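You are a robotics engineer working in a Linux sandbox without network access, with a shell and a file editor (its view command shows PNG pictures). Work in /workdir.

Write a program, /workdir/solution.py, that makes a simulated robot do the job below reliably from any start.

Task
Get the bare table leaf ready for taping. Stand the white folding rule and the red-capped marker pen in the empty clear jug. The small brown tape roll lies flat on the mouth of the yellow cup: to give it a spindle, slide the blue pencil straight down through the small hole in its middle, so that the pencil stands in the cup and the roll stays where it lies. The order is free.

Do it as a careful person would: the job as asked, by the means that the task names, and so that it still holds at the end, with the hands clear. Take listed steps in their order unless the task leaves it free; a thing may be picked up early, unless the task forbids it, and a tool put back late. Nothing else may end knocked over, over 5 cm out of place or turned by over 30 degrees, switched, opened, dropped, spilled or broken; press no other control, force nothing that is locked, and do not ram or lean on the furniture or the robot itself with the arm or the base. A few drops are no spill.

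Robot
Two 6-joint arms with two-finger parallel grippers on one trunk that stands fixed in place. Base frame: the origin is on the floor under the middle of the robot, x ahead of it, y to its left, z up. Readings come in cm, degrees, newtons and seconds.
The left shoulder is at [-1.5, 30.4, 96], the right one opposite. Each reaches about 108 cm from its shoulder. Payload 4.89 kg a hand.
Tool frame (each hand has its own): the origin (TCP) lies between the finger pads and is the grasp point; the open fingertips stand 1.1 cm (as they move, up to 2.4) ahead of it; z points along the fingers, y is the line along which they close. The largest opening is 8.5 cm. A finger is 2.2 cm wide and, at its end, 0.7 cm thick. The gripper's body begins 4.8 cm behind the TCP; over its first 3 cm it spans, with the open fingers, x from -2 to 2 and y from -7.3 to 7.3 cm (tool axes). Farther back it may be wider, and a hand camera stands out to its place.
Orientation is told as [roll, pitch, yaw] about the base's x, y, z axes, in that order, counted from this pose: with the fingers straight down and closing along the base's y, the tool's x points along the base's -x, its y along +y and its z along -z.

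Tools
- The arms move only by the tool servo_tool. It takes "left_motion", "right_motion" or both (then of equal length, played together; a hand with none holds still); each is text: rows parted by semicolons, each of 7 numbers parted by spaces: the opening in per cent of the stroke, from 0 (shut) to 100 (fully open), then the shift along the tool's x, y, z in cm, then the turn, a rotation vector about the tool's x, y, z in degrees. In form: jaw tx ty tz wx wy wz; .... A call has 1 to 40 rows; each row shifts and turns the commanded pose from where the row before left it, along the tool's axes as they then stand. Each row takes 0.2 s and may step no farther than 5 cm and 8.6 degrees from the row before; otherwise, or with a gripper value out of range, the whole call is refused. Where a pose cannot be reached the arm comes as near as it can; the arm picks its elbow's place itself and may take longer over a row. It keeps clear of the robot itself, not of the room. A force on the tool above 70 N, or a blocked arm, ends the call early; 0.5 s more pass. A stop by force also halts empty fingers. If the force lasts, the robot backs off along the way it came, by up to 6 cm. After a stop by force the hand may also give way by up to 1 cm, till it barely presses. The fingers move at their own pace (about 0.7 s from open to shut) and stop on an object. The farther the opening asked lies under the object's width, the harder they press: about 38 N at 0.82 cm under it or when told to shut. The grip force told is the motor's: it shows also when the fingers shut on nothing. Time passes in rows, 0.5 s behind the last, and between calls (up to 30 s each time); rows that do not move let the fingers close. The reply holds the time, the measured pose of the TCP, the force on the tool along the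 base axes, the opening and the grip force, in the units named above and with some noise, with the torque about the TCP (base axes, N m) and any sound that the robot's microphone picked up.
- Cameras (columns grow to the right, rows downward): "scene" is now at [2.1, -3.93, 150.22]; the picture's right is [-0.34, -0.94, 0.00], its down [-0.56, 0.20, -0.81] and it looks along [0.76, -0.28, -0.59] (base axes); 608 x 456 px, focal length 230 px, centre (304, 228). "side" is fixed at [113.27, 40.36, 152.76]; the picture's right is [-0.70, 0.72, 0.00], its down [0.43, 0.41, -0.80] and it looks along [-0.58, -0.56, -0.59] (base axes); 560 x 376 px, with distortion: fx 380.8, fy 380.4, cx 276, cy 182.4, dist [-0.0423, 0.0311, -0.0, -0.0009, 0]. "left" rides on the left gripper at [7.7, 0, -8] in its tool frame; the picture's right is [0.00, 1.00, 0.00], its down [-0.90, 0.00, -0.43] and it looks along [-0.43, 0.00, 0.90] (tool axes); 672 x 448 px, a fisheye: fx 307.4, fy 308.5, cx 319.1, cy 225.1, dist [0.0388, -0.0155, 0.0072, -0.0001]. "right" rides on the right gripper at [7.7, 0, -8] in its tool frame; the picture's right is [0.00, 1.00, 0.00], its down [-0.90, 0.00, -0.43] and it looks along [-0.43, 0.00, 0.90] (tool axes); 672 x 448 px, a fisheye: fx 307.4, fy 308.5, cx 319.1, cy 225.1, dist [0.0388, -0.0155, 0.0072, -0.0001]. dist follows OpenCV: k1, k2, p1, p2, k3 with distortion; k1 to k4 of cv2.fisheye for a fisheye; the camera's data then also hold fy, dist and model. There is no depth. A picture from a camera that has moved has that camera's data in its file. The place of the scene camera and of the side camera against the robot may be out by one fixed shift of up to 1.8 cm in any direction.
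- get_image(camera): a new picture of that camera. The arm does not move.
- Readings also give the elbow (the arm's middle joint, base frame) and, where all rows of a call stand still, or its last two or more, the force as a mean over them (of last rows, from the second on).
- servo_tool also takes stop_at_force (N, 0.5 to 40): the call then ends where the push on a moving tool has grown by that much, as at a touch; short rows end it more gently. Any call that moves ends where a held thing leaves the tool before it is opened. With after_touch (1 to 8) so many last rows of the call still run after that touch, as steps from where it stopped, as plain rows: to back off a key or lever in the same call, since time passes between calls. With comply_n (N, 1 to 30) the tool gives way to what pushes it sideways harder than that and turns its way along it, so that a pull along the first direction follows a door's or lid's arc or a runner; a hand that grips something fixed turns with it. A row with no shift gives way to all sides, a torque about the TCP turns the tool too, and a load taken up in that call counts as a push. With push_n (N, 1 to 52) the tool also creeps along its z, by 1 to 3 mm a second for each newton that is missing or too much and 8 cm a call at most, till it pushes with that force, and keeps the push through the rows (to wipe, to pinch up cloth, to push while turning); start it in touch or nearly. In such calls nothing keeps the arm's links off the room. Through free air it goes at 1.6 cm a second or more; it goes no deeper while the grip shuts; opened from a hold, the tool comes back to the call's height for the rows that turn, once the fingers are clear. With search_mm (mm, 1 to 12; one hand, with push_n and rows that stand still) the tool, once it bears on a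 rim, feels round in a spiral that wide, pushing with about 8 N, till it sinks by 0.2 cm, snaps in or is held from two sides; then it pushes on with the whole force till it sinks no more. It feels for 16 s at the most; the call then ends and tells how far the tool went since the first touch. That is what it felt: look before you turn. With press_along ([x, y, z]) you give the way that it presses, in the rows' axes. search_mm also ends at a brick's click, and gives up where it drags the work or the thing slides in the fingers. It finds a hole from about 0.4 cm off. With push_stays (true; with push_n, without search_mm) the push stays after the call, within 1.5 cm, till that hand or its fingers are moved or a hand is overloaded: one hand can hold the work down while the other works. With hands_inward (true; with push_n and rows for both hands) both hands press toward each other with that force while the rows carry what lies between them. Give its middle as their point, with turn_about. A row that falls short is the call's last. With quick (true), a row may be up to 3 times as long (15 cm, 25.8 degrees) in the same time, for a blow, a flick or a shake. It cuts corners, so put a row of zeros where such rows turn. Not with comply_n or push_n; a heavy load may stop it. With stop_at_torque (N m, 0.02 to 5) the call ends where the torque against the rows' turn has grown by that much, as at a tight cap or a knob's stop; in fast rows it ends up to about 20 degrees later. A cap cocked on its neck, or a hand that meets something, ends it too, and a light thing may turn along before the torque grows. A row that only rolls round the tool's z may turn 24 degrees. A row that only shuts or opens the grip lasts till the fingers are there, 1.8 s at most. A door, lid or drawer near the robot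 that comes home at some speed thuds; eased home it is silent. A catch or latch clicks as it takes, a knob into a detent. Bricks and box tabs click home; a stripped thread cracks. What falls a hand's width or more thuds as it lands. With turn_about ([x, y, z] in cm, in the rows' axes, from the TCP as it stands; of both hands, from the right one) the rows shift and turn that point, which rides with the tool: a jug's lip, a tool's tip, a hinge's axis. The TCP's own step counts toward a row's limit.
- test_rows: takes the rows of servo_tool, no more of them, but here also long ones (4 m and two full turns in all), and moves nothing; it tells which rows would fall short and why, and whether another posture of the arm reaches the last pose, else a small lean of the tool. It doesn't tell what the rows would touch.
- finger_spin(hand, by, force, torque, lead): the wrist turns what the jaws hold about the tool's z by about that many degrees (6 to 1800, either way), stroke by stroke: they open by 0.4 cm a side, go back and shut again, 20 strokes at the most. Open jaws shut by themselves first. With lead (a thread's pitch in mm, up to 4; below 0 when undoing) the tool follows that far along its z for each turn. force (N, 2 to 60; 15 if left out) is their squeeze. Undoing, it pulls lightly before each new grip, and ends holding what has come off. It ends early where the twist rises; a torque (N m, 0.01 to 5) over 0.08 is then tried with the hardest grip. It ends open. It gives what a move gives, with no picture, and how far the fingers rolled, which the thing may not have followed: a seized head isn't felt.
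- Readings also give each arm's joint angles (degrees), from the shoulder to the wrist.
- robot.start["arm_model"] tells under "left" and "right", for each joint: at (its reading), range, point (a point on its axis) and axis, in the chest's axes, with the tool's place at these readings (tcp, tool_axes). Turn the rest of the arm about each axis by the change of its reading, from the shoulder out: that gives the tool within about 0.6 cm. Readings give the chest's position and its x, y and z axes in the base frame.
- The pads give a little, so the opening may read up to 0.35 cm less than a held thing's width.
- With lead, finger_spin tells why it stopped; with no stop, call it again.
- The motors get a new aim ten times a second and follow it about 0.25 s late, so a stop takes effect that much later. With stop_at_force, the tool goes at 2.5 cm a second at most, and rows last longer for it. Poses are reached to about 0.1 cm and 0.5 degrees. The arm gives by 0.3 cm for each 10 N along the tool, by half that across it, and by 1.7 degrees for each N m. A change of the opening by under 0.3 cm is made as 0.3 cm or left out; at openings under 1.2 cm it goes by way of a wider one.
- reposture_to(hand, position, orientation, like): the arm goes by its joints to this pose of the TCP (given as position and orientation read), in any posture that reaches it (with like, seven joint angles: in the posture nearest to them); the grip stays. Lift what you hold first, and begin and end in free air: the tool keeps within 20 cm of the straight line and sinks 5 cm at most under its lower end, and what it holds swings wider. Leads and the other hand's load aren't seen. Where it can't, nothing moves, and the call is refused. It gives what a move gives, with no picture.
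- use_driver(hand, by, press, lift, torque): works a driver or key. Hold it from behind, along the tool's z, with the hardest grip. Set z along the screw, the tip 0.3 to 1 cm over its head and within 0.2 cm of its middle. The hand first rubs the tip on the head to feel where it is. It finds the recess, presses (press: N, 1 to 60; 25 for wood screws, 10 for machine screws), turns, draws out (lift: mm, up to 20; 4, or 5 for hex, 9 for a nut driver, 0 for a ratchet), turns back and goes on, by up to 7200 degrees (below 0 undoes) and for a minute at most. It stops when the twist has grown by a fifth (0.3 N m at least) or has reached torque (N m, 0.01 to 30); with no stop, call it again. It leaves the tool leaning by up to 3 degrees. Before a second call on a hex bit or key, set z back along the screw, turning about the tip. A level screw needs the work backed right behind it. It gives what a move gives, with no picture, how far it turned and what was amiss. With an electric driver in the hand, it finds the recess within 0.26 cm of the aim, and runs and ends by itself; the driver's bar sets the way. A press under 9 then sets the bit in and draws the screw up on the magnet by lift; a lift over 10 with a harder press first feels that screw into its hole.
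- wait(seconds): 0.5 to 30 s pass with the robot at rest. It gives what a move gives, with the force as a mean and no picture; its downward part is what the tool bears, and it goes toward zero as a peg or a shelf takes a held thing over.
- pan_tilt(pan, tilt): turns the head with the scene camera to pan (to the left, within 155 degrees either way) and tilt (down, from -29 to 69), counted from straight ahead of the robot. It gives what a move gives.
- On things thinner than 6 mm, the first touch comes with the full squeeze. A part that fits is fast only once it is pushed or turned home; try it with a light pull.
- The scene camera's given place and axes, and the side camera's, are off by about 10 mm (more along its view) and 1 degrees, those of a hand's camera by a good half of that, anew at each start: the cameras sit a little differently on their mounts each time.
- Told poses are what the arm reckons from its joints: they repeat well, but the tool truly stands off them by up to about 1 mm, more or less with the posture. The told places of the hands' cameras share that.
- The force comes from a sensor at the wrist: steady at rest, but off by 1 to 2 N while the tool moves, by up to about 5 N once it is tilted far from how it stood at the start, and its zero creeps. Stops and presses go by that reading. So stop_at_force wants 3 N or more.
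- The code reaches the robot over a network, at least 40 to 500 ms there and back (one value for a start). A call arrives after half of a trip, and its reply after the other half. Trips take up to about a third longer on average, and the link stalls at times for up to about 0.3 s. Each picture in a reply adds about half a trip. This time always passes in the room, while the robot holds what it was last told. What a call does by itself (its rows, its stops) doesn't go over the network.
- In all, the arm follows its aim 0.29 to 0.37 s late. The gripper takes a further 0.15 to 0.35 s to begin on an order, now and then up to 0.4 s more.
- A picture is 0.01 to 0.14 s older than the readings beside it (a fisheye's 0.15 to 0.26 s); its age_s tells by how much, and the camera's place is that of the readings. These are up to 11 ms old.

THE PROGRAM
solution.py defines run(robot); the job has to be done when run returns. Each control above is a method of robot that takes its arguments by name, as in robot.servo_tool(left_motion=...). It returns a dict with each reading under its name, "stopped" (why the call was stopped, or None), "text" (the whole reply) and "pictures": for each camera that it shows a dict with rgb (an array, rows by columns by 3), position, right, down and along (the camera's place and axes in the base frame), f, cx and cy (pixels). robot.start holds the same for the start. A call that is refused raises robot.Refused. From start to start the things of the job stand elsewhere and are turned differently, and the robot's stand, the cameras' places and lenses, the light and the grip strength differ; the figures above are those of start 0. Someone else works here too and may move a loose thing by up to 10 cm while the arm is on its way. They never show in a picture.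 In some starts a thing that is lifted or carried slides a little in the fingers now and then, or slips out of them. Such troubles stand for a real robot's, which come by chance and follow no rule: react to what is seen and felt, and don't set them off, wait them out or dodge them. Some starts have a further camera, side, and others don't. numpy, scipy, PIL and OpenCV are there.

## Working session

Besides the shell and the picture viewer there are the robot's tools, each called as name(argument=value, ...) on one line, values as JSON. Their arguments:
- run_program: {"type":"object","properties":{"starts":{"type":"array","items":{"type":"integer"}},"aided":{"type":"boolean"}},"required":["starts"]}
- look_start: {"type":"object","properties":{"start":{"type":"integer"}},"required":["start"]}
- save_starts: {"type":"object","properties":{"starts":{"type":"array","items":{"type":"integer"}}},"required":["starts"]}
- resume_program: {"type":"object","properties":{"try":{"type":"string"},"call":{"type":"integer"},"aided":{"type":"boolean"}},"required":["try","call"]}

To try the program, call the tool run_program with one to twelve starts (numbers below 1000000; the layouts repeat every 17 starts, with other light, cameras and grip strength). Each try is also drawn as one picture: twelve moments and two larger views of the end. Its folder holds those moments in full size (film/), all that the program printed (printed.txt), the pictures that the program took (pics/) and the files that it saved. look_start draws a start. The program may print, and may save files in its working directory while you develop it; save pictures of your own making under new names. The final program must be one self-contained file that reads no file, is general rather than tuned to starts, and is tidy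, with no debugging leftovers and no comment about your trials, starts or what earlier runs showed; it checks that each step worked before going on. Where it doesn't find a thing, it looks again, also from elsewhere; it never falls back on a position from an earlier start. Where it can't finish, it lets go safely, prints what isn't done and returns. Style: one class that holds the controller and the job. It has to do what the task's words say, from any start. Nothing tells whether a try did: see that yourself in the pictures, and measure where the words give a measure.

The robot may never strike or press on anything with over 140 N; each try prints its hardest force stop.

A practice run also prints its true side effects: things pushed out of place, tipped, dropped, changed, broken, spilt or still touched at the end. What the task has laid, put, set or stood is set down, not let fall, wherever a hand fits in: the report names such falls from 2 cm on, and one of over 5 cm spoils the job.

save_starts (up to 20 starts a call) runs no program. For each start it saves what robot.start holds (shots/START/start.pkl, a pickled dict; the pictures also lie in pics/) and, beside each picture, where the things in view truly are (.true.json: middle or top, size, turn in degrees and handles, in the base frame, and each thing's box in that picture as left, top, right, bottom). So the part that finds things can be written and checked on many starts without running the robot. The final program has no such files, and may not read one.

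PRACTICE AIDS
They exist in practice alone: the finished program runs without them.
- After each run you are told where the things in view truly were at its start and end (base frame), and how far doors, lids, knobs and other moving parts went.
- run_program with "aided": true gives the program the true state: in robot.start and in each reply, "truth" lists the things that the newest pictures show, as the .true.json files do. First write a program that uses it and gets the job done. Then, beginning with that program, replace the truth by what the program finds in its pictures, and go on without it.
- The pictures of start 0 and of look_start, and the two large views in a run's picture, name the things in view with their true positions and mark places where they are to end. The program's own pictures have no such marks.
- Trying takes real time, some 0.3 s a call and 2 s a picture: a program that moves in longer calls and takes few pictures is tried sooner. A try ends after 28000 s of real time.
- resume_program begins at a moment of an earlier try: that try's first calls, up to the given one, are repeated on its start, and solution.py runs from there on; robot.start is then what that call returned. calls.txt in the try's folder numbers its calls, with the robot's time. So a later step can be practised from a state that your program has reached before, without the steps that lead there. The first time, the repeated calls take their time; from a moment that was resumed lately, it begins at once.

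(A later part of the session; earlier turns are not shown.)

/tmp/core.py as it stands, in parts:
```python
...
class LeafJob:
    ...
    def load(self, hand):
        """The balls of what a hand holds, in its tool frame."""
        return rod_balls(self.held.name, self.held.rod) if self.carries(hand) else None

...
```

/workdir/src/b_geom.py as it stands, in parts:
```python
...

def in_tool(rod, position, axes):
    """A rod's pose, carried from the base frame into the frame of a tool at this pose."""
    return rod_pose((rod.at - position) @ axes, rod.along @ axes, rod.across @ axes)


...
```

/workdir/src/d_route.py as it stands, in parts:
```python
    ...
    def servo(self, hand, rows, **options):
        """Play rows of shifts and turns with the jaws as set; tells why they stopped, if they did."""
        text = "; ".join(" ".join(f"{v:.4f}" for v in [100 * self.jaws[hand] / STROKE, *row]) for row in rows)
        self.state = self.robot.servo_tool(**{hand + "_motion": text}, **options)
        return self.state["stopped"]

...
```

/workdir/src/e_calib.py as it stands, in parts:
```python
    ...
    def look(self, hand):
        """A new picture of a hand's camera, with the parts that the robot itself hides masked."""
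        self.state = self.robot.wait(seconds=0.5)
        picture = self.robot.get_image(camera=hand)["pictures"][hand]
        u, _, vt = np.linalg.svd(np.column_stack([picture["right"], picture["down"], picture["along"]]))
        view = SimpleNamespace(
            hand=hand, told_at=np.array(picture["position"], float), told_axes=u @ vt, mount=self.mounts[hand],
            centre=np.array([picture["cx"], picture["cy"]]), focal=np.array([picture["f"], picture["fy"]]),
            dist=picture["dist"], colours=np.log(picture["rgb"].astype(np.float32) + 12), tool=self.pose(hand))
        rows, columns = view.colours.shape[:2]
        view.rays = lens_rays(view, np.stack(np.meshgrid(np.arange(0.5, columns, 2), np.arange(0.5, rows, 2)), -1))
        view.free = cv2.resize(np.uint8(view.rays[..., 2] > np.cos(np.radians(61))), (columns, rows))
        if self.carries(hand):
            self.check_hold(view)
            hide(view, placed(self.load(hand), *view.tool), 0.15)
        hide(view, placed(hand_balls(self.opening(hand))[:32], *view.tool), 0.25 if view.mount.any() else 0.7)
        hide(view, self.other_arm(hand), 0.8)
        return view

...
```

run_program(starts=[68,69,70,71,72,73,74,75,76,77,78,79])

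```text
start 68: the program ran to its end; ended at 334 s after 152 calls; force stops 0; side effects: none; picture: runs/020_start68/film.png
truly, at the start (base frame, cm): marker pen middle [65.1, -20.1, 82.9], turned -91.0 degrees; measuring jug middle [78.6, -34.6, 89.2], turned -82.0 degrees; folding rule middle [64.3, -55.7, 83.7], turned -39.0 degrees; pencil middle [74.6, 16.3, 82.4], turned -44.0 degrees; wetting cup middle [80.6, -4.0, 90.3], turned 52.0 degrees; small tape roll middle [80.6, -4.0, 99.3], turned 52.0 degrees
truly, at the end (base frame, cm): marker pen middle [80.4, -31.9, 88.9], turned -149.0 degrees; measuring jug middle [78.6, -34.6, 89.2], turned -82.0 degrees; folding rule middle [74.8, -31.1, 94.2], turned -26.0 degrees; pencil middle [80.9, -3.9, 91.0], turned 148.0 degrees; wetting cup middle [80.6, -4.0, 90.3], turned 52.0 degrees; brown trimmed offcut middle [46.4, -82.2, 86.1], turned 90.0 degrees

start 69: the program ran to its end; ended at 378 s after 162 calls; force stops 0; side effects: none; picture: runs/020_start69/film.png
truly, at the start (base frame, cm): marker pen middle [52.9, 3.0, 82.9], turned -73.0 degrees; measuring jug middle [71.6, -14.6, 89.2], turned 145.0 degrees; folding rule middle [74.7, -47.3, 83.7], turned 138.0 degrees; pencil middle [74.0, 37.9, 82.4], turned -144.0 degrees; wetting cup middle [56.6, 15.8, 90.3], turned -44.0 degrees; small tape roll middle [56.6, 15.8, 99.3], turned -44.0 degrees
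truly, at the end (base frame, cm): marker pen middle [74.0, -17.5, 88.9], turned -54.0 degrees; measuring jug middle [71.6, -14.6, 89.2], turned 145.0 degrees; folding rule middle [68.7, -14.4, 94.2], turned 168.0 degrees; pencil middle [56.8, 15.9, 91.0], turned -156.0 degrees; wetting cup middle [56.6, 15.8, 90.3], turned -44.0 degrees; brown trimmed offcut middle [41.4, -82.2, 86.1], turned 90.0 degrees; pale trimmed offcut middle [52.8, -82.2, 86.1], turned 90.0 degrees

start 70: the program ran to its end; ended at 351 s after 160 calls; force stops 0; side effects: none; picture: runs/020_start70/film.png
truly, at the start (base frame, cm): marker pen middle [75.5, -17.4, 82.9], turned -115.0 degrees; measuring jug middle [59.2, -26.3, 89.2], turned 141.0 degrees; folding rule middle [61.4, -58.9, 83.7], turned -74.0 degrees; pencil middle [82.2, 30.9, 82.4], turned 83.0 degrees; wetting cup middle [52.4, 6.1, 90.3], turned -151.0 degrees; small tape roll middle [52.4, 6.1, 99.3], turned -151.0 degrees
truly, at the end (base frame, cm): marker pen middle [62.5, -29.0, 88.9], turned -39.0 degrees; measuring jug middle [59.2, -26.3, 89.2], turned 141.0 degrees; folding rule middle [56.9, -24.9, 94.2], turned -31.0 degrees; pencil middle [52.2, 5.9, 91.0], turned 110.0 degrees; wetting cup middle [52.4, 6.1, 90.3], turned -151.0 degrees; brown trimmed offcut middle [41.4, -87.2, 86.1], turned 90.0 degrees

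start 71: the program ran to its end; ended at 394 s after 167 calls; force stops 0; side effects: none; picture: runs/020_start71/film.png
truly, at the start (base frame, cm): marker pen middle [63.2, 24.2, 82.9], turned -95.0 degrees; measuring jug middle [75.8, -0.7, 89.2], turned 71.0 degrees; folding rule middle [57.9, -19.1, 83.7], turned 114.0 degrees; pencil middle [73.2, 50.3, 82.4], turned -148.0 degrees; wetting cup middle [82.8, 21.8, 90.3], turned 76.0 degrees
truly, at the end (base frame, cm): marker pen middle [77.7, -1.7, 88.9], turned -178.0 degrees; measuring jug middle [75.8, -0.7, 89.2], turned 71.0 degrees; folding rule middle [71.1, -2.2, 94.2], turned -176.0 degrees; pencil middle [82.9, 21.9, 91.0], turned -147.0 degrees; wetting cup middle [82.8, 21.8, 90.3], turned 76.0 degrees

start 72: the program ran to its end; ended at 321 s after 144 calls; force stops 0; side effects: none; picture: runs/020_start72/film.png
truly, at the start (base frame, cm): marker pen middle [57.7, -7.3, 82.9], turned 117.0 degrees; measuring jug middle [71.4, -29.9, 89.2], turned 80.0 degrees; folding rule middle [59.5, -59.5, 83.7], turned 10.0 degrees; pencil middle [52.0, 29.8, 82.4], turned -117.0 degrees; wetting cup middle [59.9, 15.0, 90.3], turned -176.0 degrees; small tape roll middle [59.9, 15.0, 99.3], turned -176.0 degrees
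truly, at the end (base frame, cm): marker pen middle [73.2, -30.1, 89.0], turned 33.0 degrees; measuring jug middle [71.4, -29.9, 89.2], turned 80.0 degrees; folding rule middle [67.3, -29.6, 94.2], turned 153.0 degrees; pencil middle [60.3, 15.2, 91.0], turned -160.0 degrees; wetting cup middle [59.9, 15.0, 90.3], turned -176.0 degrees; brown trimmed offcut middle [41.4, -82.2, 86.1], turned 90.0 degrees; pale trimmed offcut middle [52.8, -82.2, 86.1], turned 90.0 degrees

start 73: the program ran to its end; ended at 378 s after 177 calls; force stops 0; side effects: none; picture: runs/020_start73/film.png
truly, at the start (base frame, cm): marker pen middle [77.7, 15.6, 82.9], turned 147.0 degrees; measuring jug middle [76.8, -2.5, 89.2], turned 87.0 degrees; folding rule middle [68.2, -24.7, 83.7], turned 88.0 degrees; pencil middle [78.2, 46.2, 82.4], turned -83.0 degrees; wetting cup middle [58.1, 24.9, 90.3], turned 38.0 degrees; small tape roll middle [58.1, 24.9, 99.3], turned 38.0 degrees
truly, at the end (base frame, cm): marker pen middle [79.0, -4.9, 89.0], turned -16.0 degrees; measuring jug middle [76.8, -2.5, 89.2], turned 87.0 degrees; folding rule middle [78.3, -1.5, 94.1], turned 163.0 degrees; pencil middle [58.3, 25.0, 91.0], turned -169.0 degrees; wetting cup middle [58.1, 24.9, 90.3], turned 38.0 degrees; brown trimmed offcut middle [46.4, -77.2, 86.1], turned 90.0 degrees; pale trimmed offcut middle [57.8, -77.2, 86.1], turned 90.0 degrees
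Setback: the left hand stopped: stopped in row 7 (left hand): the held thing left the tool; the commanded pose is now the measured one.

start 74: the program ran to its end; ended at 386 s after 178 calls; force stops 0; side effects: none; picture: runs/020_start74/film.png
truly, at the start (base frame, cm): marker pen middle [80.6, 9.4, 82.9], turned -145.0 degrees; measuring jug middle [65.3, -3.9, 89.2], turned -173.0 degrees; folding rule middle [62.2, -29.1, 83.7], turned -93.0 degrees; pencil middle [79.3, 60.9, 82.4], turned -176.0 degrees; wetting cup middle [70.7, 31.9, 90.3], turned -175.0 degrees; small tape roll middle [70.7, 31.9, 99.3], turned -175.0 degrees
truly, at the end (base frame, cm): marker pen middle [66.9, -1.3, 89.0], turned 90.0 degrees; measuring jug middle [65.3, -3.9, 89.2], turned -172.0 degrees; folding rule middle [63.7, -6.5, 94.1], turned -137.0 degrees; pencil middle [70.8, 32.0, 91.0], turned -155.0 degrees; wetting cup middle [70.7, 31.9, 90.3], turned -175.0 degrees; brown trimmed offcut middle [46.4, -77.2, 86.1], turned 90.0 degrees; pale trimmed offcut middle [57.8, -77.2, 86.1], turned 90.0 degrees

start 75: the program ran to its end; ended at 352 s after 166 calls; force stops 0; side effects: none; picture: runs/020_start75/film.png
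truly, at the start (base frame, cm): marker pen middle [60.6, -11.9, 82.9], turned 5.0 degrees; measuring jug middle [72.0, -34.8, 89.2], turned -154.0 degrees; folding rule middle [64.2, -48.6, 83.7], turned 170.0 degrees; pencil middle [56.8, 6.7, 82.4], turned -179.0 degrees; wetting cup middle [78.2, 11.8, 90.3], turned -111.0 degrees
truly, at the end (base frame, cm): marker pen middle [76.1, -32.6, 89.0], turned -157.0 degrees; measuring jug middle [72.0, -34.8, 89.2], turned -154.0 degrees; folding rule middle [69.7, -36.3, 94.1], turned -152.0 degrees; pencil middle [78.4, 12.0, 91.0], turned -131.0 degrees; wetting cup middle [78.2, 11.8, 90.3], turned -111.0 degrees; brown trimmed offcut middle [41.4, -77.2, 86.1], turned 90.0 degrees; pale trimmed offcut middle [52.8, -77.2, 86.1], turned 90.0 degrees

start 76: the program ran to its end; ended at 335 s after 144 calls; force stops 0; side effects: none; picture: runs/020_start76/film.png
truly, at the start (base frame, cm): marker pen middle [55.6, 0.7, 82.9], turned 131.0 degrees; measuring jug middle [68.8, -21.5, 89.2], turned -42.0 degrees; folding rule middle [70.5, -49.0, 83.7], turned 50.0 degrees; pencil middle [79.5, 32.1, 82.4], turned 94.0 degrees; wetting cup middle [63.1, 14.5, 90.3], turned -136.0 degrees; small tape roll middle [63.1, 14.5, 99.3], turned -136.0 degrees
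truly, at the end (base frame, cm): marker pen middle [69.5, -18.7, 89.0], turned 47.0 degrees; measuring jug middle [68.8, -21.5, 89.2], turned -42.0 degrees; folding rule middle [64.0, -22.4, 94.2], turned 23.0 degrees; pencil middle [63.1, 14.5, 91.0], turned 102.0 degrees; wetting cup middle [63.1, 14.5, 90.3], turned -136.0 degrees

start 77: the program ran to its end; ended at 429 s after 187 calls; force stops 0; side effects: none; picture: runs/020_start77/film.png
truly, at the start (base frame, cm): marker pen middle [51.0, 17.1, 82.9], turned -49.0 degrees; measuring jug middle [68.0, 8.5, 89.2], turned 18.0 degrees; folding rule middle [64.6, -28.3, 83.7], turned -143.0 degrees; pencil middle [51.8, 52.5, 82.4], turned -22.0 degrees; wetting cup middle [68.7, 25.0, 90.3], turned -148.0 degrees; small tape roll middle [68.7, 25.0, 99.3], turned -148.0 degrees
truly, at the end (base frame, cm): marker pen middle [67.6, 10.2, 89.0], turned -117.0 degrees; measuring jug middle [68.0, 8.5, 89.2], turned 18.0 degrees; folding rule middle [65.6, 4.2, 94.2], turned -120.0 degrees; pencil middle [69.0, 25.0, 91.0], turned -177.0 degrees; wetting cup middle [68.7, 25.0, 90.3], turned -148.0 degrees; brown trimmed offcut middle [36.4, -87.2, 86.1], turned 90.0 degrees
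Setback: the right hand stopped: stopped in row 6 (right hand): the held thing left the tool; the commanded pose is now the measured one.
Setback: the right hand stopped: stopped in row 9 (right hand): the held thing left the tool; the commanded pose is now the measured one.

start 78: the program ran to its end; ended at 314 s after 144 calls; force stops 0; side effects: none; picture: runs/020_start78/film.png
truly, at the start (base frame, cm): marker pen middle [75.7, -9.1, 82.9], turned 2.0 degrees; measuring jug middle [77.4, -33.5, 89.2], turned 96.0 degrees; folding rule middle [57.9, -31.6, 83.7], turned 77.0 degrees; pencil middle [61.8, 40.5, 82.4], turned 121.0 degrees; wetting cup middle [80.0, -16.4, 90.3], turned -79.0 degrees
truly, at the end (base frame, cm): marker pen middle [78.6, -32.9, 89.0], turned -121.0 degrees; measuring jug middle [77.4, -33.5, 89.2], turned 96.0 degrees; folding rule middle [79.7, -38.6, 94.2], turned -62.0 degrees; pencil middle [80.1, -16.8, 91.0], turned 129.0 degrees; wetting cup middle [80.0, -16.4, 90.3], turned -79.0 degrees; brown trimmed offcut middle [46.4, -82.2, 86.1], turned 90.0 degrees

start 79: the program ran to its end; ended at 375 s after 155 calls; force stops 0; side effects: none; picture: runs/020_start79/film.png
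truly, at the start (base frame, cm): marker pen middle [58.4, -36.1, 82.9], turned 88.0 degrees; measuring jug middle [80.0, -38.8, 89.2], turned -7.0 degrees; folding rule middle [76.2, -58.8, 83.7], turned 30.0 degrees; pencil middle [80.0, 17.5, 82.4], turned 103.0 degrees; wetting cup middle [64.4, 0.0, 90.3], turned 93.0 degrees; small tape roll middle [64.4, 0.0, 99.3], turned 93.0 degrees
truly, at the end (base frame, cm): marker pen middle [79.9, -41.2, 89.1], turned 121.0 degrees; measuring jug middle [80.0, -38.8, 89.2], turned -7.0 degrees; folding rule middle [81.5, -35.9, 94.2], turned -131.0 degrees; pencil middle [64.6, -0.2, 91.0], turned 125.0 degrees; wetting cup middle [64.4, 0.0, 90.3], turned 93.0 degrees
```

View /workdir/runs/020_start77/film.png

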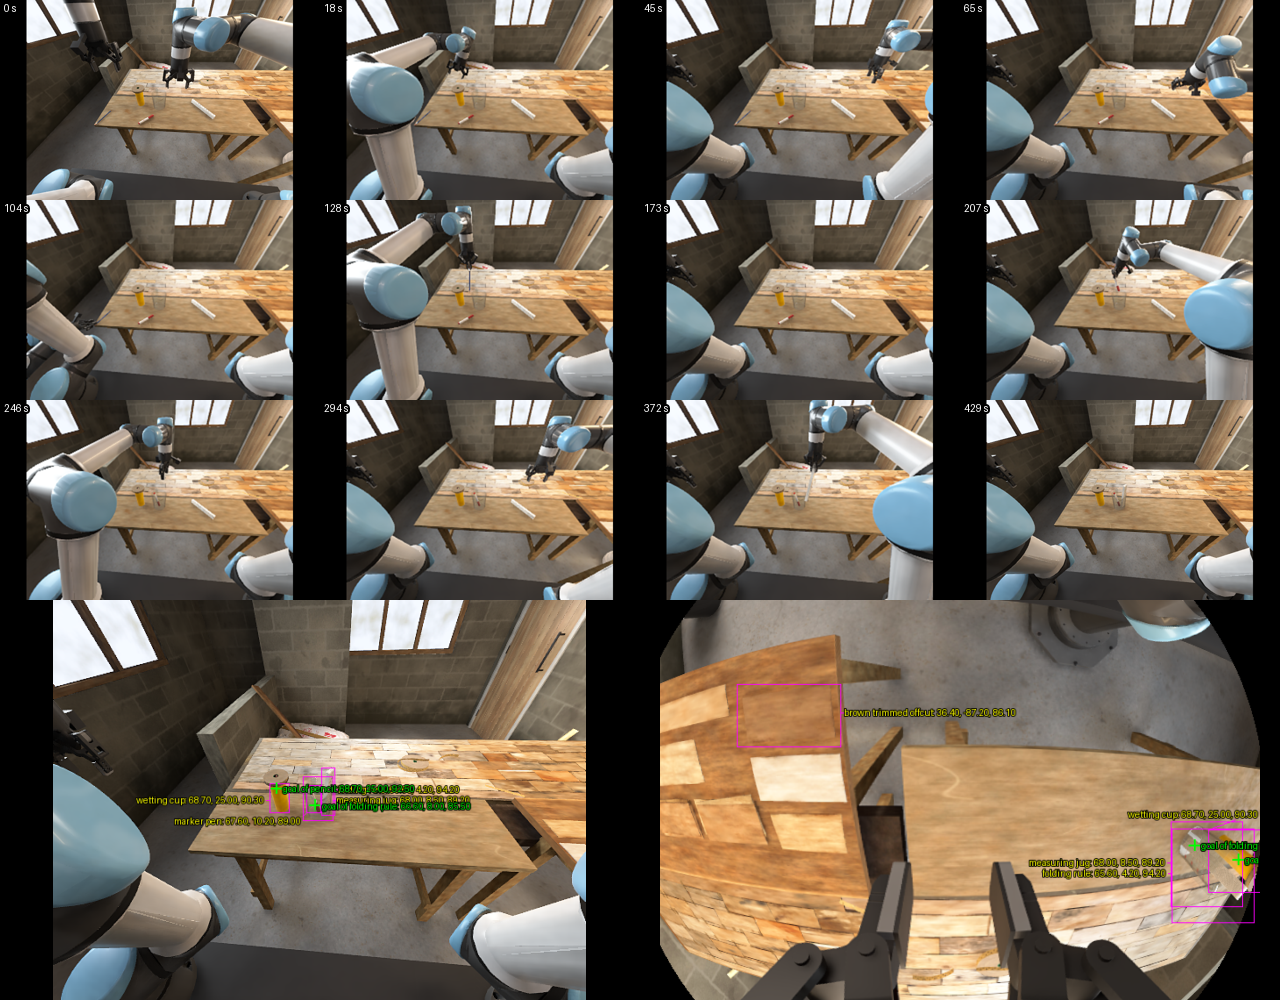

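```bash
cd /workdir; ls runs/020_start77 runs/020_start77/film; ls runs/020_start77/pics | tail -8
```

```text
runs/020_start77:
calls.txt
film
film.png
pics
printed.txt
solution.py

runs/020_start77/film:
00_0s.png
01_18s.png
02_45s.png
03_65s.png
04_104s.png
05_128s.png
06_173s.png
07_207s.png
08_246s.png
09_294s.png
10_372s.png
11_429s.png
208_right.json
208_right.png
214_left.json
214_left.png
218_left.json
218_left.png
221_left.json
221_left.png
```

```bash
cd /workdir; cat > dev/endviews.py <<'EOF'
import sys,glob,json,re,numpy as np,cv2
# usage: endviews.py run 'start:cupx,cupy,jugx,jugy' ...
run=sys.argv[1]; tiles=[]
for a in sys.argv[2:]:
    s,v=a.split(':'); cx,cy,jx,jy=map(float,v.split(','))
    fs=sorted(glob.glob(f'runs/{run}_start{s}/pics/*.json'),key=lambda f:int(re.findall(r'(\d+)_',f.split('/')[-1])[0])); fs=[f for f in fs if 'true' not in f and ('left' in f or 'right' in f)]
    row=[]
    for P,pool,size in ((np.array([cx,cy,99.]),fs[::-1],8),(np.array([jx,jy,92.]),fs[::-1][:3],15)):
        for f in pool:
            d=json.load(open(f)); d=d.get('camera',d) if isinstance(d.get('camera'),dict) else d
            w=P-np.array(d['position']); v=np.array([w@d['right'],w@d['down'],w@d['along']]); r=np.hypot(*v[:2]); t=np.arctan2(r,v[2]); k=d['dist']
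            t2=t*(1+k[0]*t**2+k[1]*t**4+k[2]*t**6+k[3]*t**8); u=np.array([d['cx'],d['cy']])+d['f']*v[:2]/r*t2
            if size==15 or (60<u[0]<610 and 50<u[1]<260 and -w[2]/np.linalg.norm(w)>0.8 and np.linalg.norm(w)<36):
                h=size/np.linalg.norm(w)*d['f']; im=cv2.imread(f[:-5]+'.png')
                M=np.array([[100/h,0,100-u[0]*100/h],[0,100/h,100-u[1]*100/h]]); c=cv2.warpAffine(im,M,(200,200),flags=cv2.INTER_CUBIC)
                cv2.putText(c,f"{s} #{f.split('/')[-1][:3]}/{fs[-1].split('/')[-1][:3]}",(3,14),0,.45,(0,255,0),1); row.append(c); break
        else: row.append(np.zeros((200,200,3),np.uint8))
    tiles.append(np.hstack(row))
while len(tiles)%3: tiles.append(tiles[0]*0)
cv2.imwrite('/tmp/ends.png',np.vstack([np.hstack(tiles[i:i+3]) for i in range(0,len(tiles),3)]))
EOF
python3 dev/endviews.py 020 68:80.6,-4,78.4,-33.2 69:56.6,15.8,72.8,-15.4 70:52.4,6.1,60.3,-27.2 71:82.8,21.8,75.3,-2 72:59.9,15,71.2,-31.3 73:58.1,24.9,76.8,-4 74:70.7,31.9,66.7,-3.7 75:78.2,11.8,73.3,-34.2 76:63.1,14.5,67.7,-20.5 77:68.7,25,66.6,8 78:80,-16.4,77.5,-35 79:64.4,0,78.6,-38.6
```

```text
(no output)
```

View /tmp/ends.png

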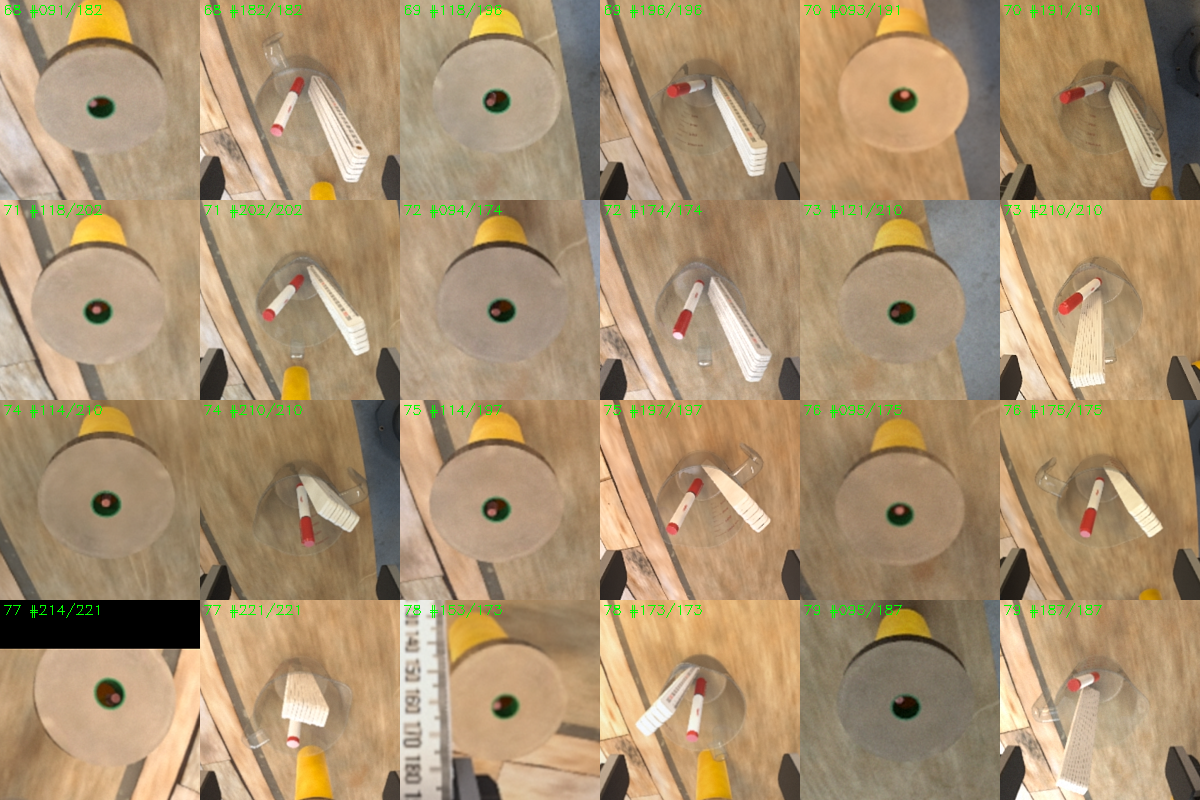

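run_program(starts=[80,81,82,83,84,85,86,87,88,89,90,91])

```text
start 80: the program ran to its end; ended at 384 s after 174 calls; force stops 0; side effects: none; picture: runs/021_start80/film.png
truly, at the start (base frame, cm): marker pen middle [65.5, 6.8, 82.9], turned 96.0 degrees; measuring jug middle [77.8, -16.2, 89.2], turned 28.0 degrees; folding rule middle [61.8, -38.0, 83.7], turned -38.0 degrees; pencil middle [59.8, 48.5, 82.4], turned 159.0 degrees; wetting cup middle [64.1, 34.2, 90.3], turned -90.0 degrees; small tape roll middle [64.1, 34.2, 99.3], turned -90.0 degrees
truly, at the end (base frame, cm): marker pen middle [78.3, -15.2, 89.0], turned 46.0 degrees; measuring jug middle [77.8, -16.2, 89.2], turned 28.0 degrees; folding rule middle [72.5, -15.8, 94.2], turned -13.0 degrees; pencil middle [64.1, 34.1, 91.0], turned 155.0 degrees; wetting cup middle [64.1, 34.2, 90.3], turned -90.0 degrees; small tape roll middle [64.1, 34.2, 99.3], turned -90.0 degrees; brown trimmed offcut middle [46.4, -82.2, 86.1], turned 90.0 degrees
Setback: the left hand stopped: stopped in row 8 (left hand): the held thing left the tool; the commanded pose is now the measured one.

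start 81: the program ran to its end; ended at 334 s after 165 calls; force stops 0; side effects: none; picture: runs/021_start81/film.png
truly, at the start (base frame, cm): marker pen middle [52.7, -26.5, 82.9], turned -148.0 degrees; measuring jug middle [68.9, -44.7, 89.2], turned -79.0 degrees; folding rule middle [48.8, -48.7, 83.7], turned 88.0 degrees; pencil middle [48.3, 22.0, 82.4], turned 130.0 degrees; wetting cup middle [64.6, -2.4, 90.3], turned 165.0 degrees; small tape roll middle [64.6, -2.4, 99.3], turned 165.0 degrees
truly, at the end (base frame, cm): marker pen middle [70.3, -41.6, 89.0], turned -135.0 degrees; measuring jug middle [68.9, -44.7, 89.2], turned -79.0 degrees; folding rule middle [66.4, -39.5, 94.2], turned 124.0 degrees; pencil middle [64.5, -2.5, 91.0], turned 92.0 degrees; wetting cup middle [64.6, -2.4, 90.3], turned 165.0 degrees; brown trimmed offcut middle [36.4, -77.2, 86.1], turned 90.0 degrees; pale trimmed offcut middle [47.8, -77.2, 86.1], turned 90.0 degrees; short tan trimmed offcut middle [59.3, -77.2, 86.1], turned 90.0 degrees

start 82: the program ran to its end; ended at 311 s after 144 calls; force stops 0; side effects: none; picture: runs/021_start82/film.png
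truly, at the start (base frame, cm): marker pen middle [57.0, -31.3, 82.9], turned 83.0 degrees; measuring jug middle [79.1, -14.7, 89.2], turned 90.0 degrees; folding rule middle [70.6, -30.5, 83.7], turned 92.0 degrees; pencil middle [81.0, 25.9, 82.4], turned -35.0 degrees; wetting cup middle [59.9, 8.2, 90.3], turned -169.0 degrees; small tape roll middle [59.9, 8.2, 99.3], turned -169.0 degrees
truly, at the end (base frame, cm): marker pen middle [81.8, -17.5, 89.1], turned 152.0 degrees; measuring jug middle [79.1, -14.7, 89.2], turned 90.0 degrees; folding rule middle [81.0, -12.5, 94.2], turned -120.0 degrees; pencil middle [60.2, 8.2, 91.0], turned 165.0 degrees; wetting cup middle [59.9, 8.2, 90.3], turned -169.0 degrees; brown trimmed offcut middle [46.4, -82.2, 86.1], turned 90.0 degrees

start 83: the program ran to its end; ended at 336 s after 162 calls; force stops 0; side effects: none; picture: runs/021_start83/film.png
truly, at the start (base frame, cm): marker pen middle [57.1, 8.2, 82.9], turned 73.0 degrees; measuring jug middle [73.5, -13.4, 89.2], turned -162.0 degrees; folding rule middle [56.8, -30.5, 83.7], turned 154.0 degrees; pencil middle [72.7, 21.6, 82.4], turned 158.0 degrees; wetting cup middle [75.4, 7.6, 90.3], turned 82.0 degrees
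truly, at the end (base frame, cm): marker pen middle [76.6, -14.7, 89.0], turned 133.0 degrees; measuring jug middle [73.5, -13.4, 89.2], turned -162.0 degrees; folding rule middle [71.8, -15.8, 94.2], turned 42.0 degrees; pencil middle [75.7, 7.7, 91.0], turned 171.0 degrees; wetting cup middle [75.4, 7.6, 90.3], turned 82.0 degrees; brown trimmed offcut middle [41.4, -77.2, 86.1], turned 90.0 degrees; pale trimmed offcut middle [52.8, -77.2, 86.1], turned 90.0 degrees

start 84: the program ran to its end; ended at 356 s after 157 calls; force stops 0; side effects: none; picture: runs/021_start84/film.png
truly, at the start (base frame, cm): marker pen middle [63.8, 4.4, 82.9], turned 86.0 degrees; measuring jug middle [77.9, 6.0, 89.2], turned 127.0 degrees; folding rule middle [60.9, -31.2, 83.7], turned 106.0 degrees; pencil middle [66.1, 46.2, 82.4], turned 136.0 degrees; wetting cup middle [83.7, 46.5, 90.3], turned 151.0 degrees
truly, at the end (base frame, cm): marker pen middle [81.7, 5.1, 89.1], turned 179.0 degrees; measuring jug middle [77.9, 6.0, 89.2], turned 127.0 degrees; folding rule middle [76.0, 7.8, 94.1], turned 136.0 degrees; pencil middle [83.5, 46.2, 91.0], turned 85.0 degrees; wetting cup middle [83.7, 46.5, 90.3], turned 151.0 degrees; brown trimmed offcut middle [46.4, -82.2, 86.1], turned 90.0 degrees

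start 85: the program ran to its end; ended at 528 s after 247 calls; force stops 0; side effects: none; picture: runs/021_start85/film.png
truly, at the start (base frame, cm): marker pen middle [65.1, -20.1, 82.9], turned -91.0 degrees; measuring jug middle [78.6, -34.6, 89.2], turned -82.0 degrees; folding rule middle [64.3, -55.7, 83.7], turned -39.0 degrees; pencil middle [74.6, 16.3, 82.4], turned -44.0 degrees; wetting cup middle [80.6, -4.0, 90.3], turned 52.0 degrees
truly, at the end (base frame, cm): marker pen middle [80.9, -31.5, 89.1], turned -151.0 degrees; measuring jug middle [78.6, -34.6, 89.2], turned -82.0 degrees; folding rule middle [74.3, -33.1, 94.1], turned 2.0 degrees; pencil middle [80.9, -4.1, 91.0], turned 160.0 degrees; wetting cup middle [80.6, -4.0, 90.3], turned 52.0 degrees; brown trimmed offcut middle [46.4, -82.2, 86.1], turned 90.0 degrees
Setback: the left hand stopped: stopped in row 13 (left hand): the held thing left the tool; the commanded pose is now the measured one.
Setback: the left hand stopped: stopped in row 6 (left hand): the held thing left the tool; the commanded pose is now the measured one.
Setback: the left hand stopped: stopped in row 6 (left hand): the held thing left the tool; the commanded pose is now the measured one.
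Setback: the left hand stopped: stopped in row 9 (left hand): the held thing left the tool; the commanded pose is now the measured one.
Setback: the right hand stopped: stopped in row 13 (right hand): the held thing left the tool; the commanded pose is now the measured one.

start 86: the program ran to its end; ended at 474 s after 217 calls; force stops 0; side effects: none; picture: runs/021_start86/film.png
truly, at the start (base frame, cm): marker pen middle [52.9, 3.0, 82.9], turned -73.0 degrees; measuring jug middle [71.6, -14.5, 89.2], turned 145.0 degrees; folding rule middle [74.7, -47.3, 83.7], turned 138.0 degrees; pencil middle [74.0, 37.9, 82.4], turned -144.0 degrees; wetting cup middle [56.6, 15.8, 90.3], turned -44.0 degrees; small tape roll middle [56.6, 15.8, 99.3], turned -44.0 degrees
truly, at the end (base frame, cm): marker pen middle [75.1, -17.1, 88.8], turned -36.0 degrees; measuring jug middle [71.6, -14.5, 89.2], turned 145.0 degrees; folding rule middle [68.8, -15.3, 94.2], turned -176.0 degrees; pencil middle [56.9, 15.7, 91.0], turned -151.0 degrees; wetting cup middle [56.6, 15.8, 90.3], turned -44.0 degrees; brown trimmed offcut middle [41.4, -82.2, 86.1], turned 90.0 degrees; pale trimmed offcut middle [52.8, -82.2, 86.1], turned 90.0 degrees
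Setback: the left hand stopped: stopped in row 9 (left hand): the held thing left the tool; the commanded pose is now the measured one.
Setback: the left hand stopped: stopped in row 9 (left hand): the held thing left the tool; the commanded pose is now the measured one.

start 87: the program ran to its end; ended at 391 s after 181 calls; force stops 0; side effects: none; picture: runs/021_start87/film.png
truly, at the start (base frame, cm): marker pen middle [75.5, -17.4, 82.9], turned -115.0 degrees; measuring jug middle [59.2, -26.3, 89.2], turned 141.0 degrees; folding rule middle [61.4, -58.9, 83.7], turned -74.0 degrees; pencil middle [82.2, 30.9, 82.4], turned 83.0 degrees; wetting cup middle [52.4, 6.1, 90.3], turned -151.0 degrees; small tape roll middle [52.4, 6.1, 99.3], turned -151.0 degrees
truly, at the end (base frame, cm): marker pen middle [62.5, -29.1, 88.9], turned -39.0 degrees; measuring jug middle [59.2, -26.3, 89.2], turned 141.0 degrees; folding rule middle [56.7, -25.2, 94.2], turned -28.0 degrees; pencil middle [52.2, 6.0, 91.0], turned 80.0 degrees; wetting cup middle [52.4, 6.1, 90.3], turned -151.0 degrees; brown trimmed offcut middle [41.4, -87.2, 86.1], turned 90.0 degrees
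Setback: the left hand stopped: stopped in row 6 (left hand): the held thing left the tool; the commanded pose is now the measured one.

start 88: the program ran to its end; ended at 327 s after 153 calls; force stops 0; side effects: none; picture: runs/021_start88/film.png
truly, at the start (base frame, cm): marker pen middle [63.2, 24.2, 82.9], turned -95.0 degrees; measuring jug middle [75.8, -0.7, 89.2], turned 71.0 degrees; folding rule middle [57.9, -19.1, 83.7], turned 114.0 degrees; pencil middle [73.2, 50.3, 82.4], turned -148.0 degrees; wetting cup middle [82.8, 21.8, 90.3], turned 76.0 degrees
truly, at the end (base frame, cm): marker pen middle [78.5, -2.7, 89.1], turned 162.0 degrees; measuring jug middle [75.8, -0.7, 89.2], turned 71.0 degrees; folding rule middle [71.6, -2.2, 93.9], turned -177.0 degrees; pencil middle [82.9, 22.0, 91.0], turned -135.0 degrees; wetting cup middle [82.8, 21.8, 90.3], turned 76.0 degrees

start 89: the program ran to its end; ended at 337 s after 163 calls; force stops 0; side effects: none; picture: runs/021_start89/film.png
truly, at the start (base frame, cm): marker pen middle [57.7, -7.3, 82.9], turned 117.0 degrees; measuring jug middle [71.4, -29.9, 89.2], turned 80.0 degrees; folding rule middle [59.5, -59.5, 83.7], turned 10.0 degrees; pencil middle [52.0, 29.8, 82.4], turned -117.0 degrees; wetting cup middle [59.9, 15.0, 90.3], turned -176.0 degrees; small tape roll middle [59.9, 15.0, 99.3], turned -176.0 degrees
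truly, at the end (base frame, cm): marker pen middle [73.3, -30.4, 89.0], turned 28.0 degrees; measuring jug middle [71.4, -29.9, 89.2], turned 80.0 degrees; folding rule middle [67.4, -29.4, 94.2], turned 151.0 degrees; pencil middle [60.0, 15.0, 91.0], turned -147.0 degrees; wetting cup middle [59.9, 15.0, 90.3], turned -176.0 degrees; brown trimmed offcut middle [41.4, -82.2, 86.1], turned 90.0 degrees; pale trimmed offcut middle [52.8, -82.2, 86.1], turned 90.0 degrees
Setback: the right hand stopped: stopped in row 6 (right hand): the held thing left the tool; the commanded pose is now the measured one.

start 90: the program ran to its end; ended at 394 s after 162 calls; force stops 0; side effects: none; picture: runs/021_start90/film.png
truly, at the start (base frame, cm): marker pen middle [77.7, 15.6, 82.9], turned 147.0 degrees; measuring jug middle [76.8, -2.5, 89.2], turned 87.0 degrees; folding rule middle [68.2, -24.7, 83.7], turned 88.0 degrees; pencil middle [78.2, 46.2, 82.4], turned -83.0 degrees; wetting cup middle [58.1, 24.9, 90.3], turned 38.0 degrees; small tape roll middle [58.1, 24.9, 99.3], turned 38.0 degrees
truly, at the end (base frame, cm): marker pen middle [79.0, -4.7, 89.0], turned -16.0 degrees; measuring jug middle [76.8, -2.5, 89.2], turned 87.0 degrees; folding rule middle [74.4, -7.6, 94.2], turned 56.0 degrees; pencil middle [58.3, 25.0, 91.0], turned -146.0 degrees; wetting cup middle [58.1, 24.9, 90.3], turned 38.0 degrees; brown trimmed offcut middle [46.4, -77.2, 86.1], turned 90.0 degrees; pale trimmed offcut middle [57.8, -77.2, 86.1], turned 90.0 degrees

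start 91: the program ran to its end; ended at 807 s after 377 calls; force stops 0; side effects: marker on the floor; picture: runs/021_start91/film.png
truly, at the start (base frame, cm): marker pen middle [80.6, 9.4, 82.9], turned -145.0 degrees; measuring jug middle [65.3, -3.9, 89.2], turned -173.0 degrees; folding rule middle [62.2, -29.1, 83.7], turned -93.0 degrees; pencil middle [79.3, 60.9, 82.4], turned -176.0 degrees; wetting cup middle [70.7, 31.9, 90.3], turned -175.0 degrees; small tape roll middle [70.7, 31.9, 99.3], turned -175.0 degrees
truly, at the end (base frame, cm): marker pen middle [85.6, -34.8, 0.9], turned -35.0 degrees; measuring jug middle [65.3, -3.9, 89.2], turned -173.0 degrees; folding rule middle [67.5, -0.2, 93.8], turned 76.0 degrees; pencil middle [70.6, 31.8, 91.0], turned -125.0 degrees; wetting cup middle [70.7, 31.9, 90.3], turned -175.0 degrees; brown trimmed offcut middle [46.4, -77.2, 86.1], turned 90.0 degrees; pale trimmed offcut middle [57.8, -77.2, 86.1], turned 90.0 degrees
Setback: the right hand stopped: stopped in row 4 (right hand): the held thing left the tool; the commanded pose is now the measured one.
Setback: the marker is nowhere to be seen.
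Setback: the marker is nowhere to be seen.
Setback: the marker is nowhere to be seen.
Setback: the marker is nowhere to be seen.
Not done: the marker does not stand in the jug.
```

View /workdir/runs/021_start91/film.png

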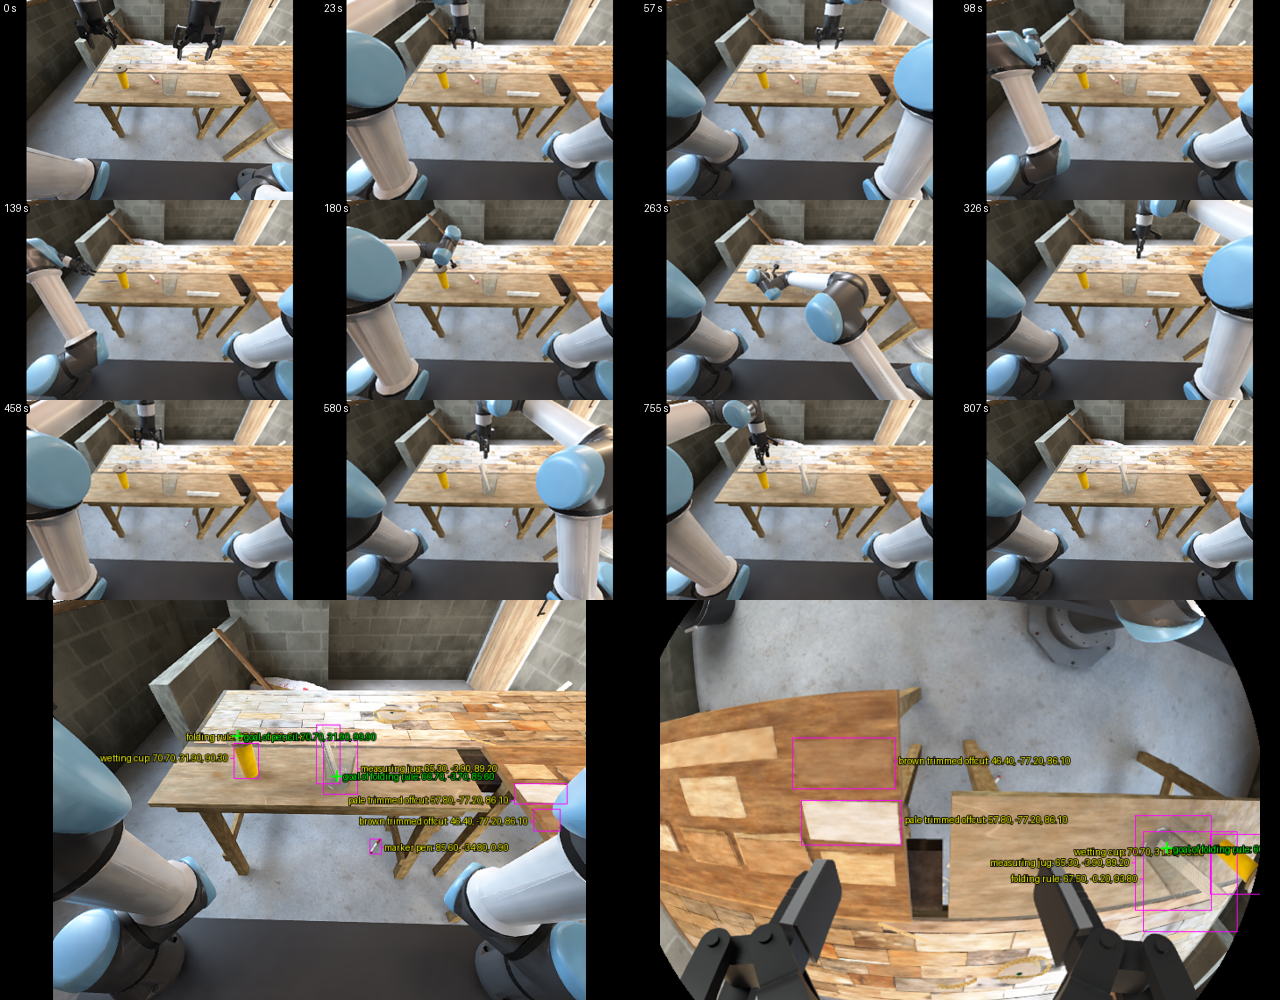

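```bash
cd /workdir; ls runs/021_start91/pics/*.png | sed 's/.*\///' | sed -n '14,40p' | paste -sd' '; sed -n '78,125p' runs/021_start91/calls.txt | paste -sd';' | sed 's/servo_tool/sv/g; s/get_image/img/g'; cat dev/slips.py
```

```text
041_right.png 046_right.png 050_right.png 057_left.png 067_left.png 080_left.png 090_left.png 094_left.png 098_left.png 101_left.png 105_left.png 111_left.png 114_left.png 118_left.png 122_left.png 129_left.png 142_right.png 149_right.png 153_right.png 156_right.png 159_right.png 163_right.png 168_right.png 172_right.png 175_right.png 178_right.png 182_right.png
78 172.4 s img;79 180.2 s sv;80 181.5 s wait;81 181.7 s img;82 184.3 s sv;83 187.3 s sv;84 192.8 s sv;85 194.1 s wait;86 194.3 s img;87 197.9 s sv;88 199.1 s wait;89 199.4 s img;90 202.9 s sv;91 204.2 s wait;92 204.4 s img;93 209.0 s sv;94 212.0 s sv;95 213.2 s wait;96 213.5 s img;97 215.6 s sv;98 217.6 s sv;99 220.0 s sv;100 222.7 s sv;101 223.9 s wait;102 224.1 s img;103 226.3 s sv;104 230.2 s sv;105 233.0 s sv;106 235.9 s sv;107 238.3 s sv;108 241.4 s sv;109 248.7 s sv;110 251.3 s sv;111 259.2 s sv;112 260.6 s wait;113 260.8 s img;114 262.8 s sv;115 264.9 s sv;116 267.3 s sv;117 270.0 s sv;118 271.2 s wait;119 271.5 s img;120 275.5 s sv;121 276.7 s wait;122 277.0 s img;123 281.3 s sv;124 282.5 s wait;125 282.7 s img
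from off import *
import re
for p in sorted(glob.glob('../runs/'+(sys.argv[1] if len(sys.argv)>1 else '01')+'*/log.txt')):
    if '011_' in p: continue
    L=open(p).read().split('\n'); last=None; out=[]
    for i,l in enumerate(L):
        m=re.search(r'find_lying (\w+) .* at=\[(\S+) (\S+) \S+\] along=\[(\S+) (\S+)',l.replace('({at',' at'))
        if m: last=m.groups()
        if 'STOP' in l and 'left the tool' in l:
            first='take (' in L[i-1] or 'find_held' not in L[i-1] and 'take' in L[i-1]; row=re.search(r'row (\d+)',l).group(1)
            t=next((re.search(r'-> \[(\S+), (\S+), (\S+)\] (\S+)',x) for x in L[i:] if 'TRUTH' in x and last[0] in x),None)
            d=np.array(t.groups()[:2],float)-np.array(last[1:3],float) if t else np.zeros(2)*np.nan; a=np.array(last[3:5],float)
            out.append(f"{last[0][0]}{'' if first else '*'}{row}:({d@a:.0f},{d@[-a[1],a[0]]:.0f})"+('FLOOR' if t and float(t.group(3))<70 else ''))
    if out: print(p[10:-8],*out)
```

```bash
cd /workdir; python3 - <<'EOF'
import cv2,numpy as np,json
t=[]
for n in ('129_left','142_right','149_right','153_right','156_right','159_right'):
    im=cv2.imread(f'runs/021_start91/pics/{n}.png'); d=json.load(open(f'runs/021_start91/pics/{n}.json')); print(n,np.round(d['position'],1),np.round(d['along'],2))
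    im=cv2.resize(im,(480,320)); cv2.putText(im,n,(5,20),0,.6,(0,255,0),2); t.append(im)
cv2.imwrite('/tmp/m91.png',np.vstack([np.hstack(t[:3]),np.hstack(t[3:])]))
EOF
sed -n '1,3p' runs/021_start91/calls.txt; sed -n '126,140p' runs/021_start91/calls.txt | paste -sd';'; cd dev; python3 slips.py 01 | paste -sd';' | cut -c1-1800
```

```text
129_left [74.6  4.8 92.7] [ 0.35  0.25 -0.9 ]
142_right [ 66.7  17.8 103.3] [ 0.37 -0.17 -0.91]
149_right [66.4 17.9 95.7] [ 0.38 -0.19 -0.91]
153_right [ 66.4  17.8 113.6] [ 0.38 -0.19 -0.91]
156_right [ 64.1 -17.1 122.5] [-0.3   0.31 -0.9 ]
159_right [ 71.  -10.7 116.6] [-0.39  0.64 -0.66]
1 4.2 s servo_tool
2 7.0 s servo_tool
3 8.3 s wait
126 285.7 s servo_tool;127 287.0 s wait;128 287.2 s get_image;129 290.0 s servo_tool;130 291.3 s wait;131 291.6 s get_image;132 293.8 s servo_tool;133 296.4 s servo_tool;134 303.3 s servo_tool;135 304.5 s wait;136 304.8 s get_image;137 308.4 s servo_tool;138 309.6 s wait;139 309.8 s get_image;140 314.3 s servo_tool
0_start4 m10:(0,-0) r6:(-0,-0);0_start5 m10:(-0,-0) m5:(0,-0) m10:(0,-0) m11:(5,1);2_start11 m*20:(13,-40) r*5:(1,2) r12:(-0,-1);2_start14 p9:(-1,-0);3_start11 r7:(-0,0);4_start36 r6:(0,0) r7:(0,0);4_start37 p7:(-1,-0) m13:(-0,-0);4_start40 r6:(-0,-0);4_start41 m14:(-33,1)FLOOR;4_start42 p7:(-1,0) p6:(-0,0) r10:(-1,0) r6:(0,0);4_start43 r13:(0,1) r*7:(3,1) r6:(-0,-0);5_start51 p*28:(-0,7);5_start53 p12:(-0,-0) m6:(-0,-0);5_start54 m8:(-1,-0) m6:(-0,-0) m6:(-0,-0);5_start55 m9:(1,0);6_start56 p11:(-4,-0) p7:(-1,-0) m7:(2,-4);6_start58 p6:(-0,-0) p7:(-1,-0) p13:(-0,-0) m6:(-0,-0) m14:(-0,-0) m5:(0,-0) r5:(-0,0);6_start67 m7:(0,-0) r6:(0,-0)
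```

View /tmp/m91.png

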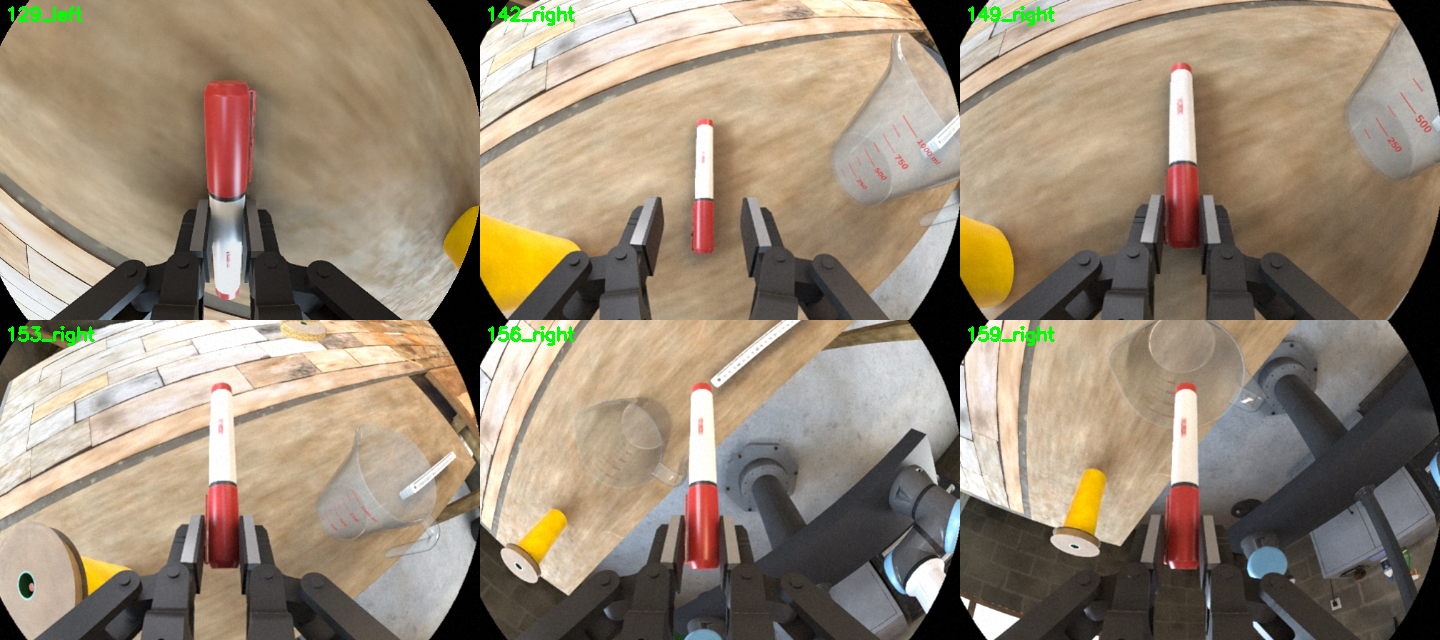

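```bash
cd /workdir; python3 - <<'EOF'
import cv2,numpy as np,json
t=[]
for n in ('159_right','163_right','168_right','172_right'):
    im=cv2.imread(f'runs/021_start91/pics/{n}.png'); d=json.load(open(f'runs/021_start91/pics/{n}.json')); print(n,np.round(d['position'],1),np.round(d['along'],2))
    cv2.putText(im,n,(5,20),0,.6,(0,255,0),2); t.append(im)
cv2.imwrite('/tmp/m91.png',np.vstack([np.hstack(t[:2]),np.hstack(t[2:])]))
EOF
ls runs/021_start91/pics/*.png | sed 's/.*\///' | cat -n | sed -n '28,38p' | paste -sd' '; grep -n get_image runs/021_start91/calls.txt | cat -n | sed -n '24,36p' | paste -sd' '
```

```text
159_right [ 71.  -10.7 116.6] [-0.39  0.64 -0.66]
163_right [ 61.  -16.  122.3] [-0.22  0.37 -0.9 ]
168_right [ 58.6   5.7 122. ] [ 0.11 -0.42 -0.9 ]
172_right [ 49.3  -6.6 122.1] [ 0.42  0.   -0.91]
    28	122_left.png     29	129_left.png     30	142_right.png     31	149_right.png     32	153_right.png     33	156_right.png     34	159_right.png     35	163_right.png     36	168_right.png     37	172_right.png     38	175_right.png
    24	96:96 213.5 s get_image     25	102:102 224.1 s get_image     26	113:113 260.8 s get_image     27	119:119 271.5 s get_image     28	122:122 277.0 s get_image     29	125:125 282.7 s get_image     30	128:128 287.2 s get_image     31	131:131 291.6 s get_image     32	136:136 304.8 s get_image     33	139:139 309.8 s get_image     34	142:142 315.7 s get_image     35	145:145 320.8 s get_image     36	148:148 325.8 s get_image
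```

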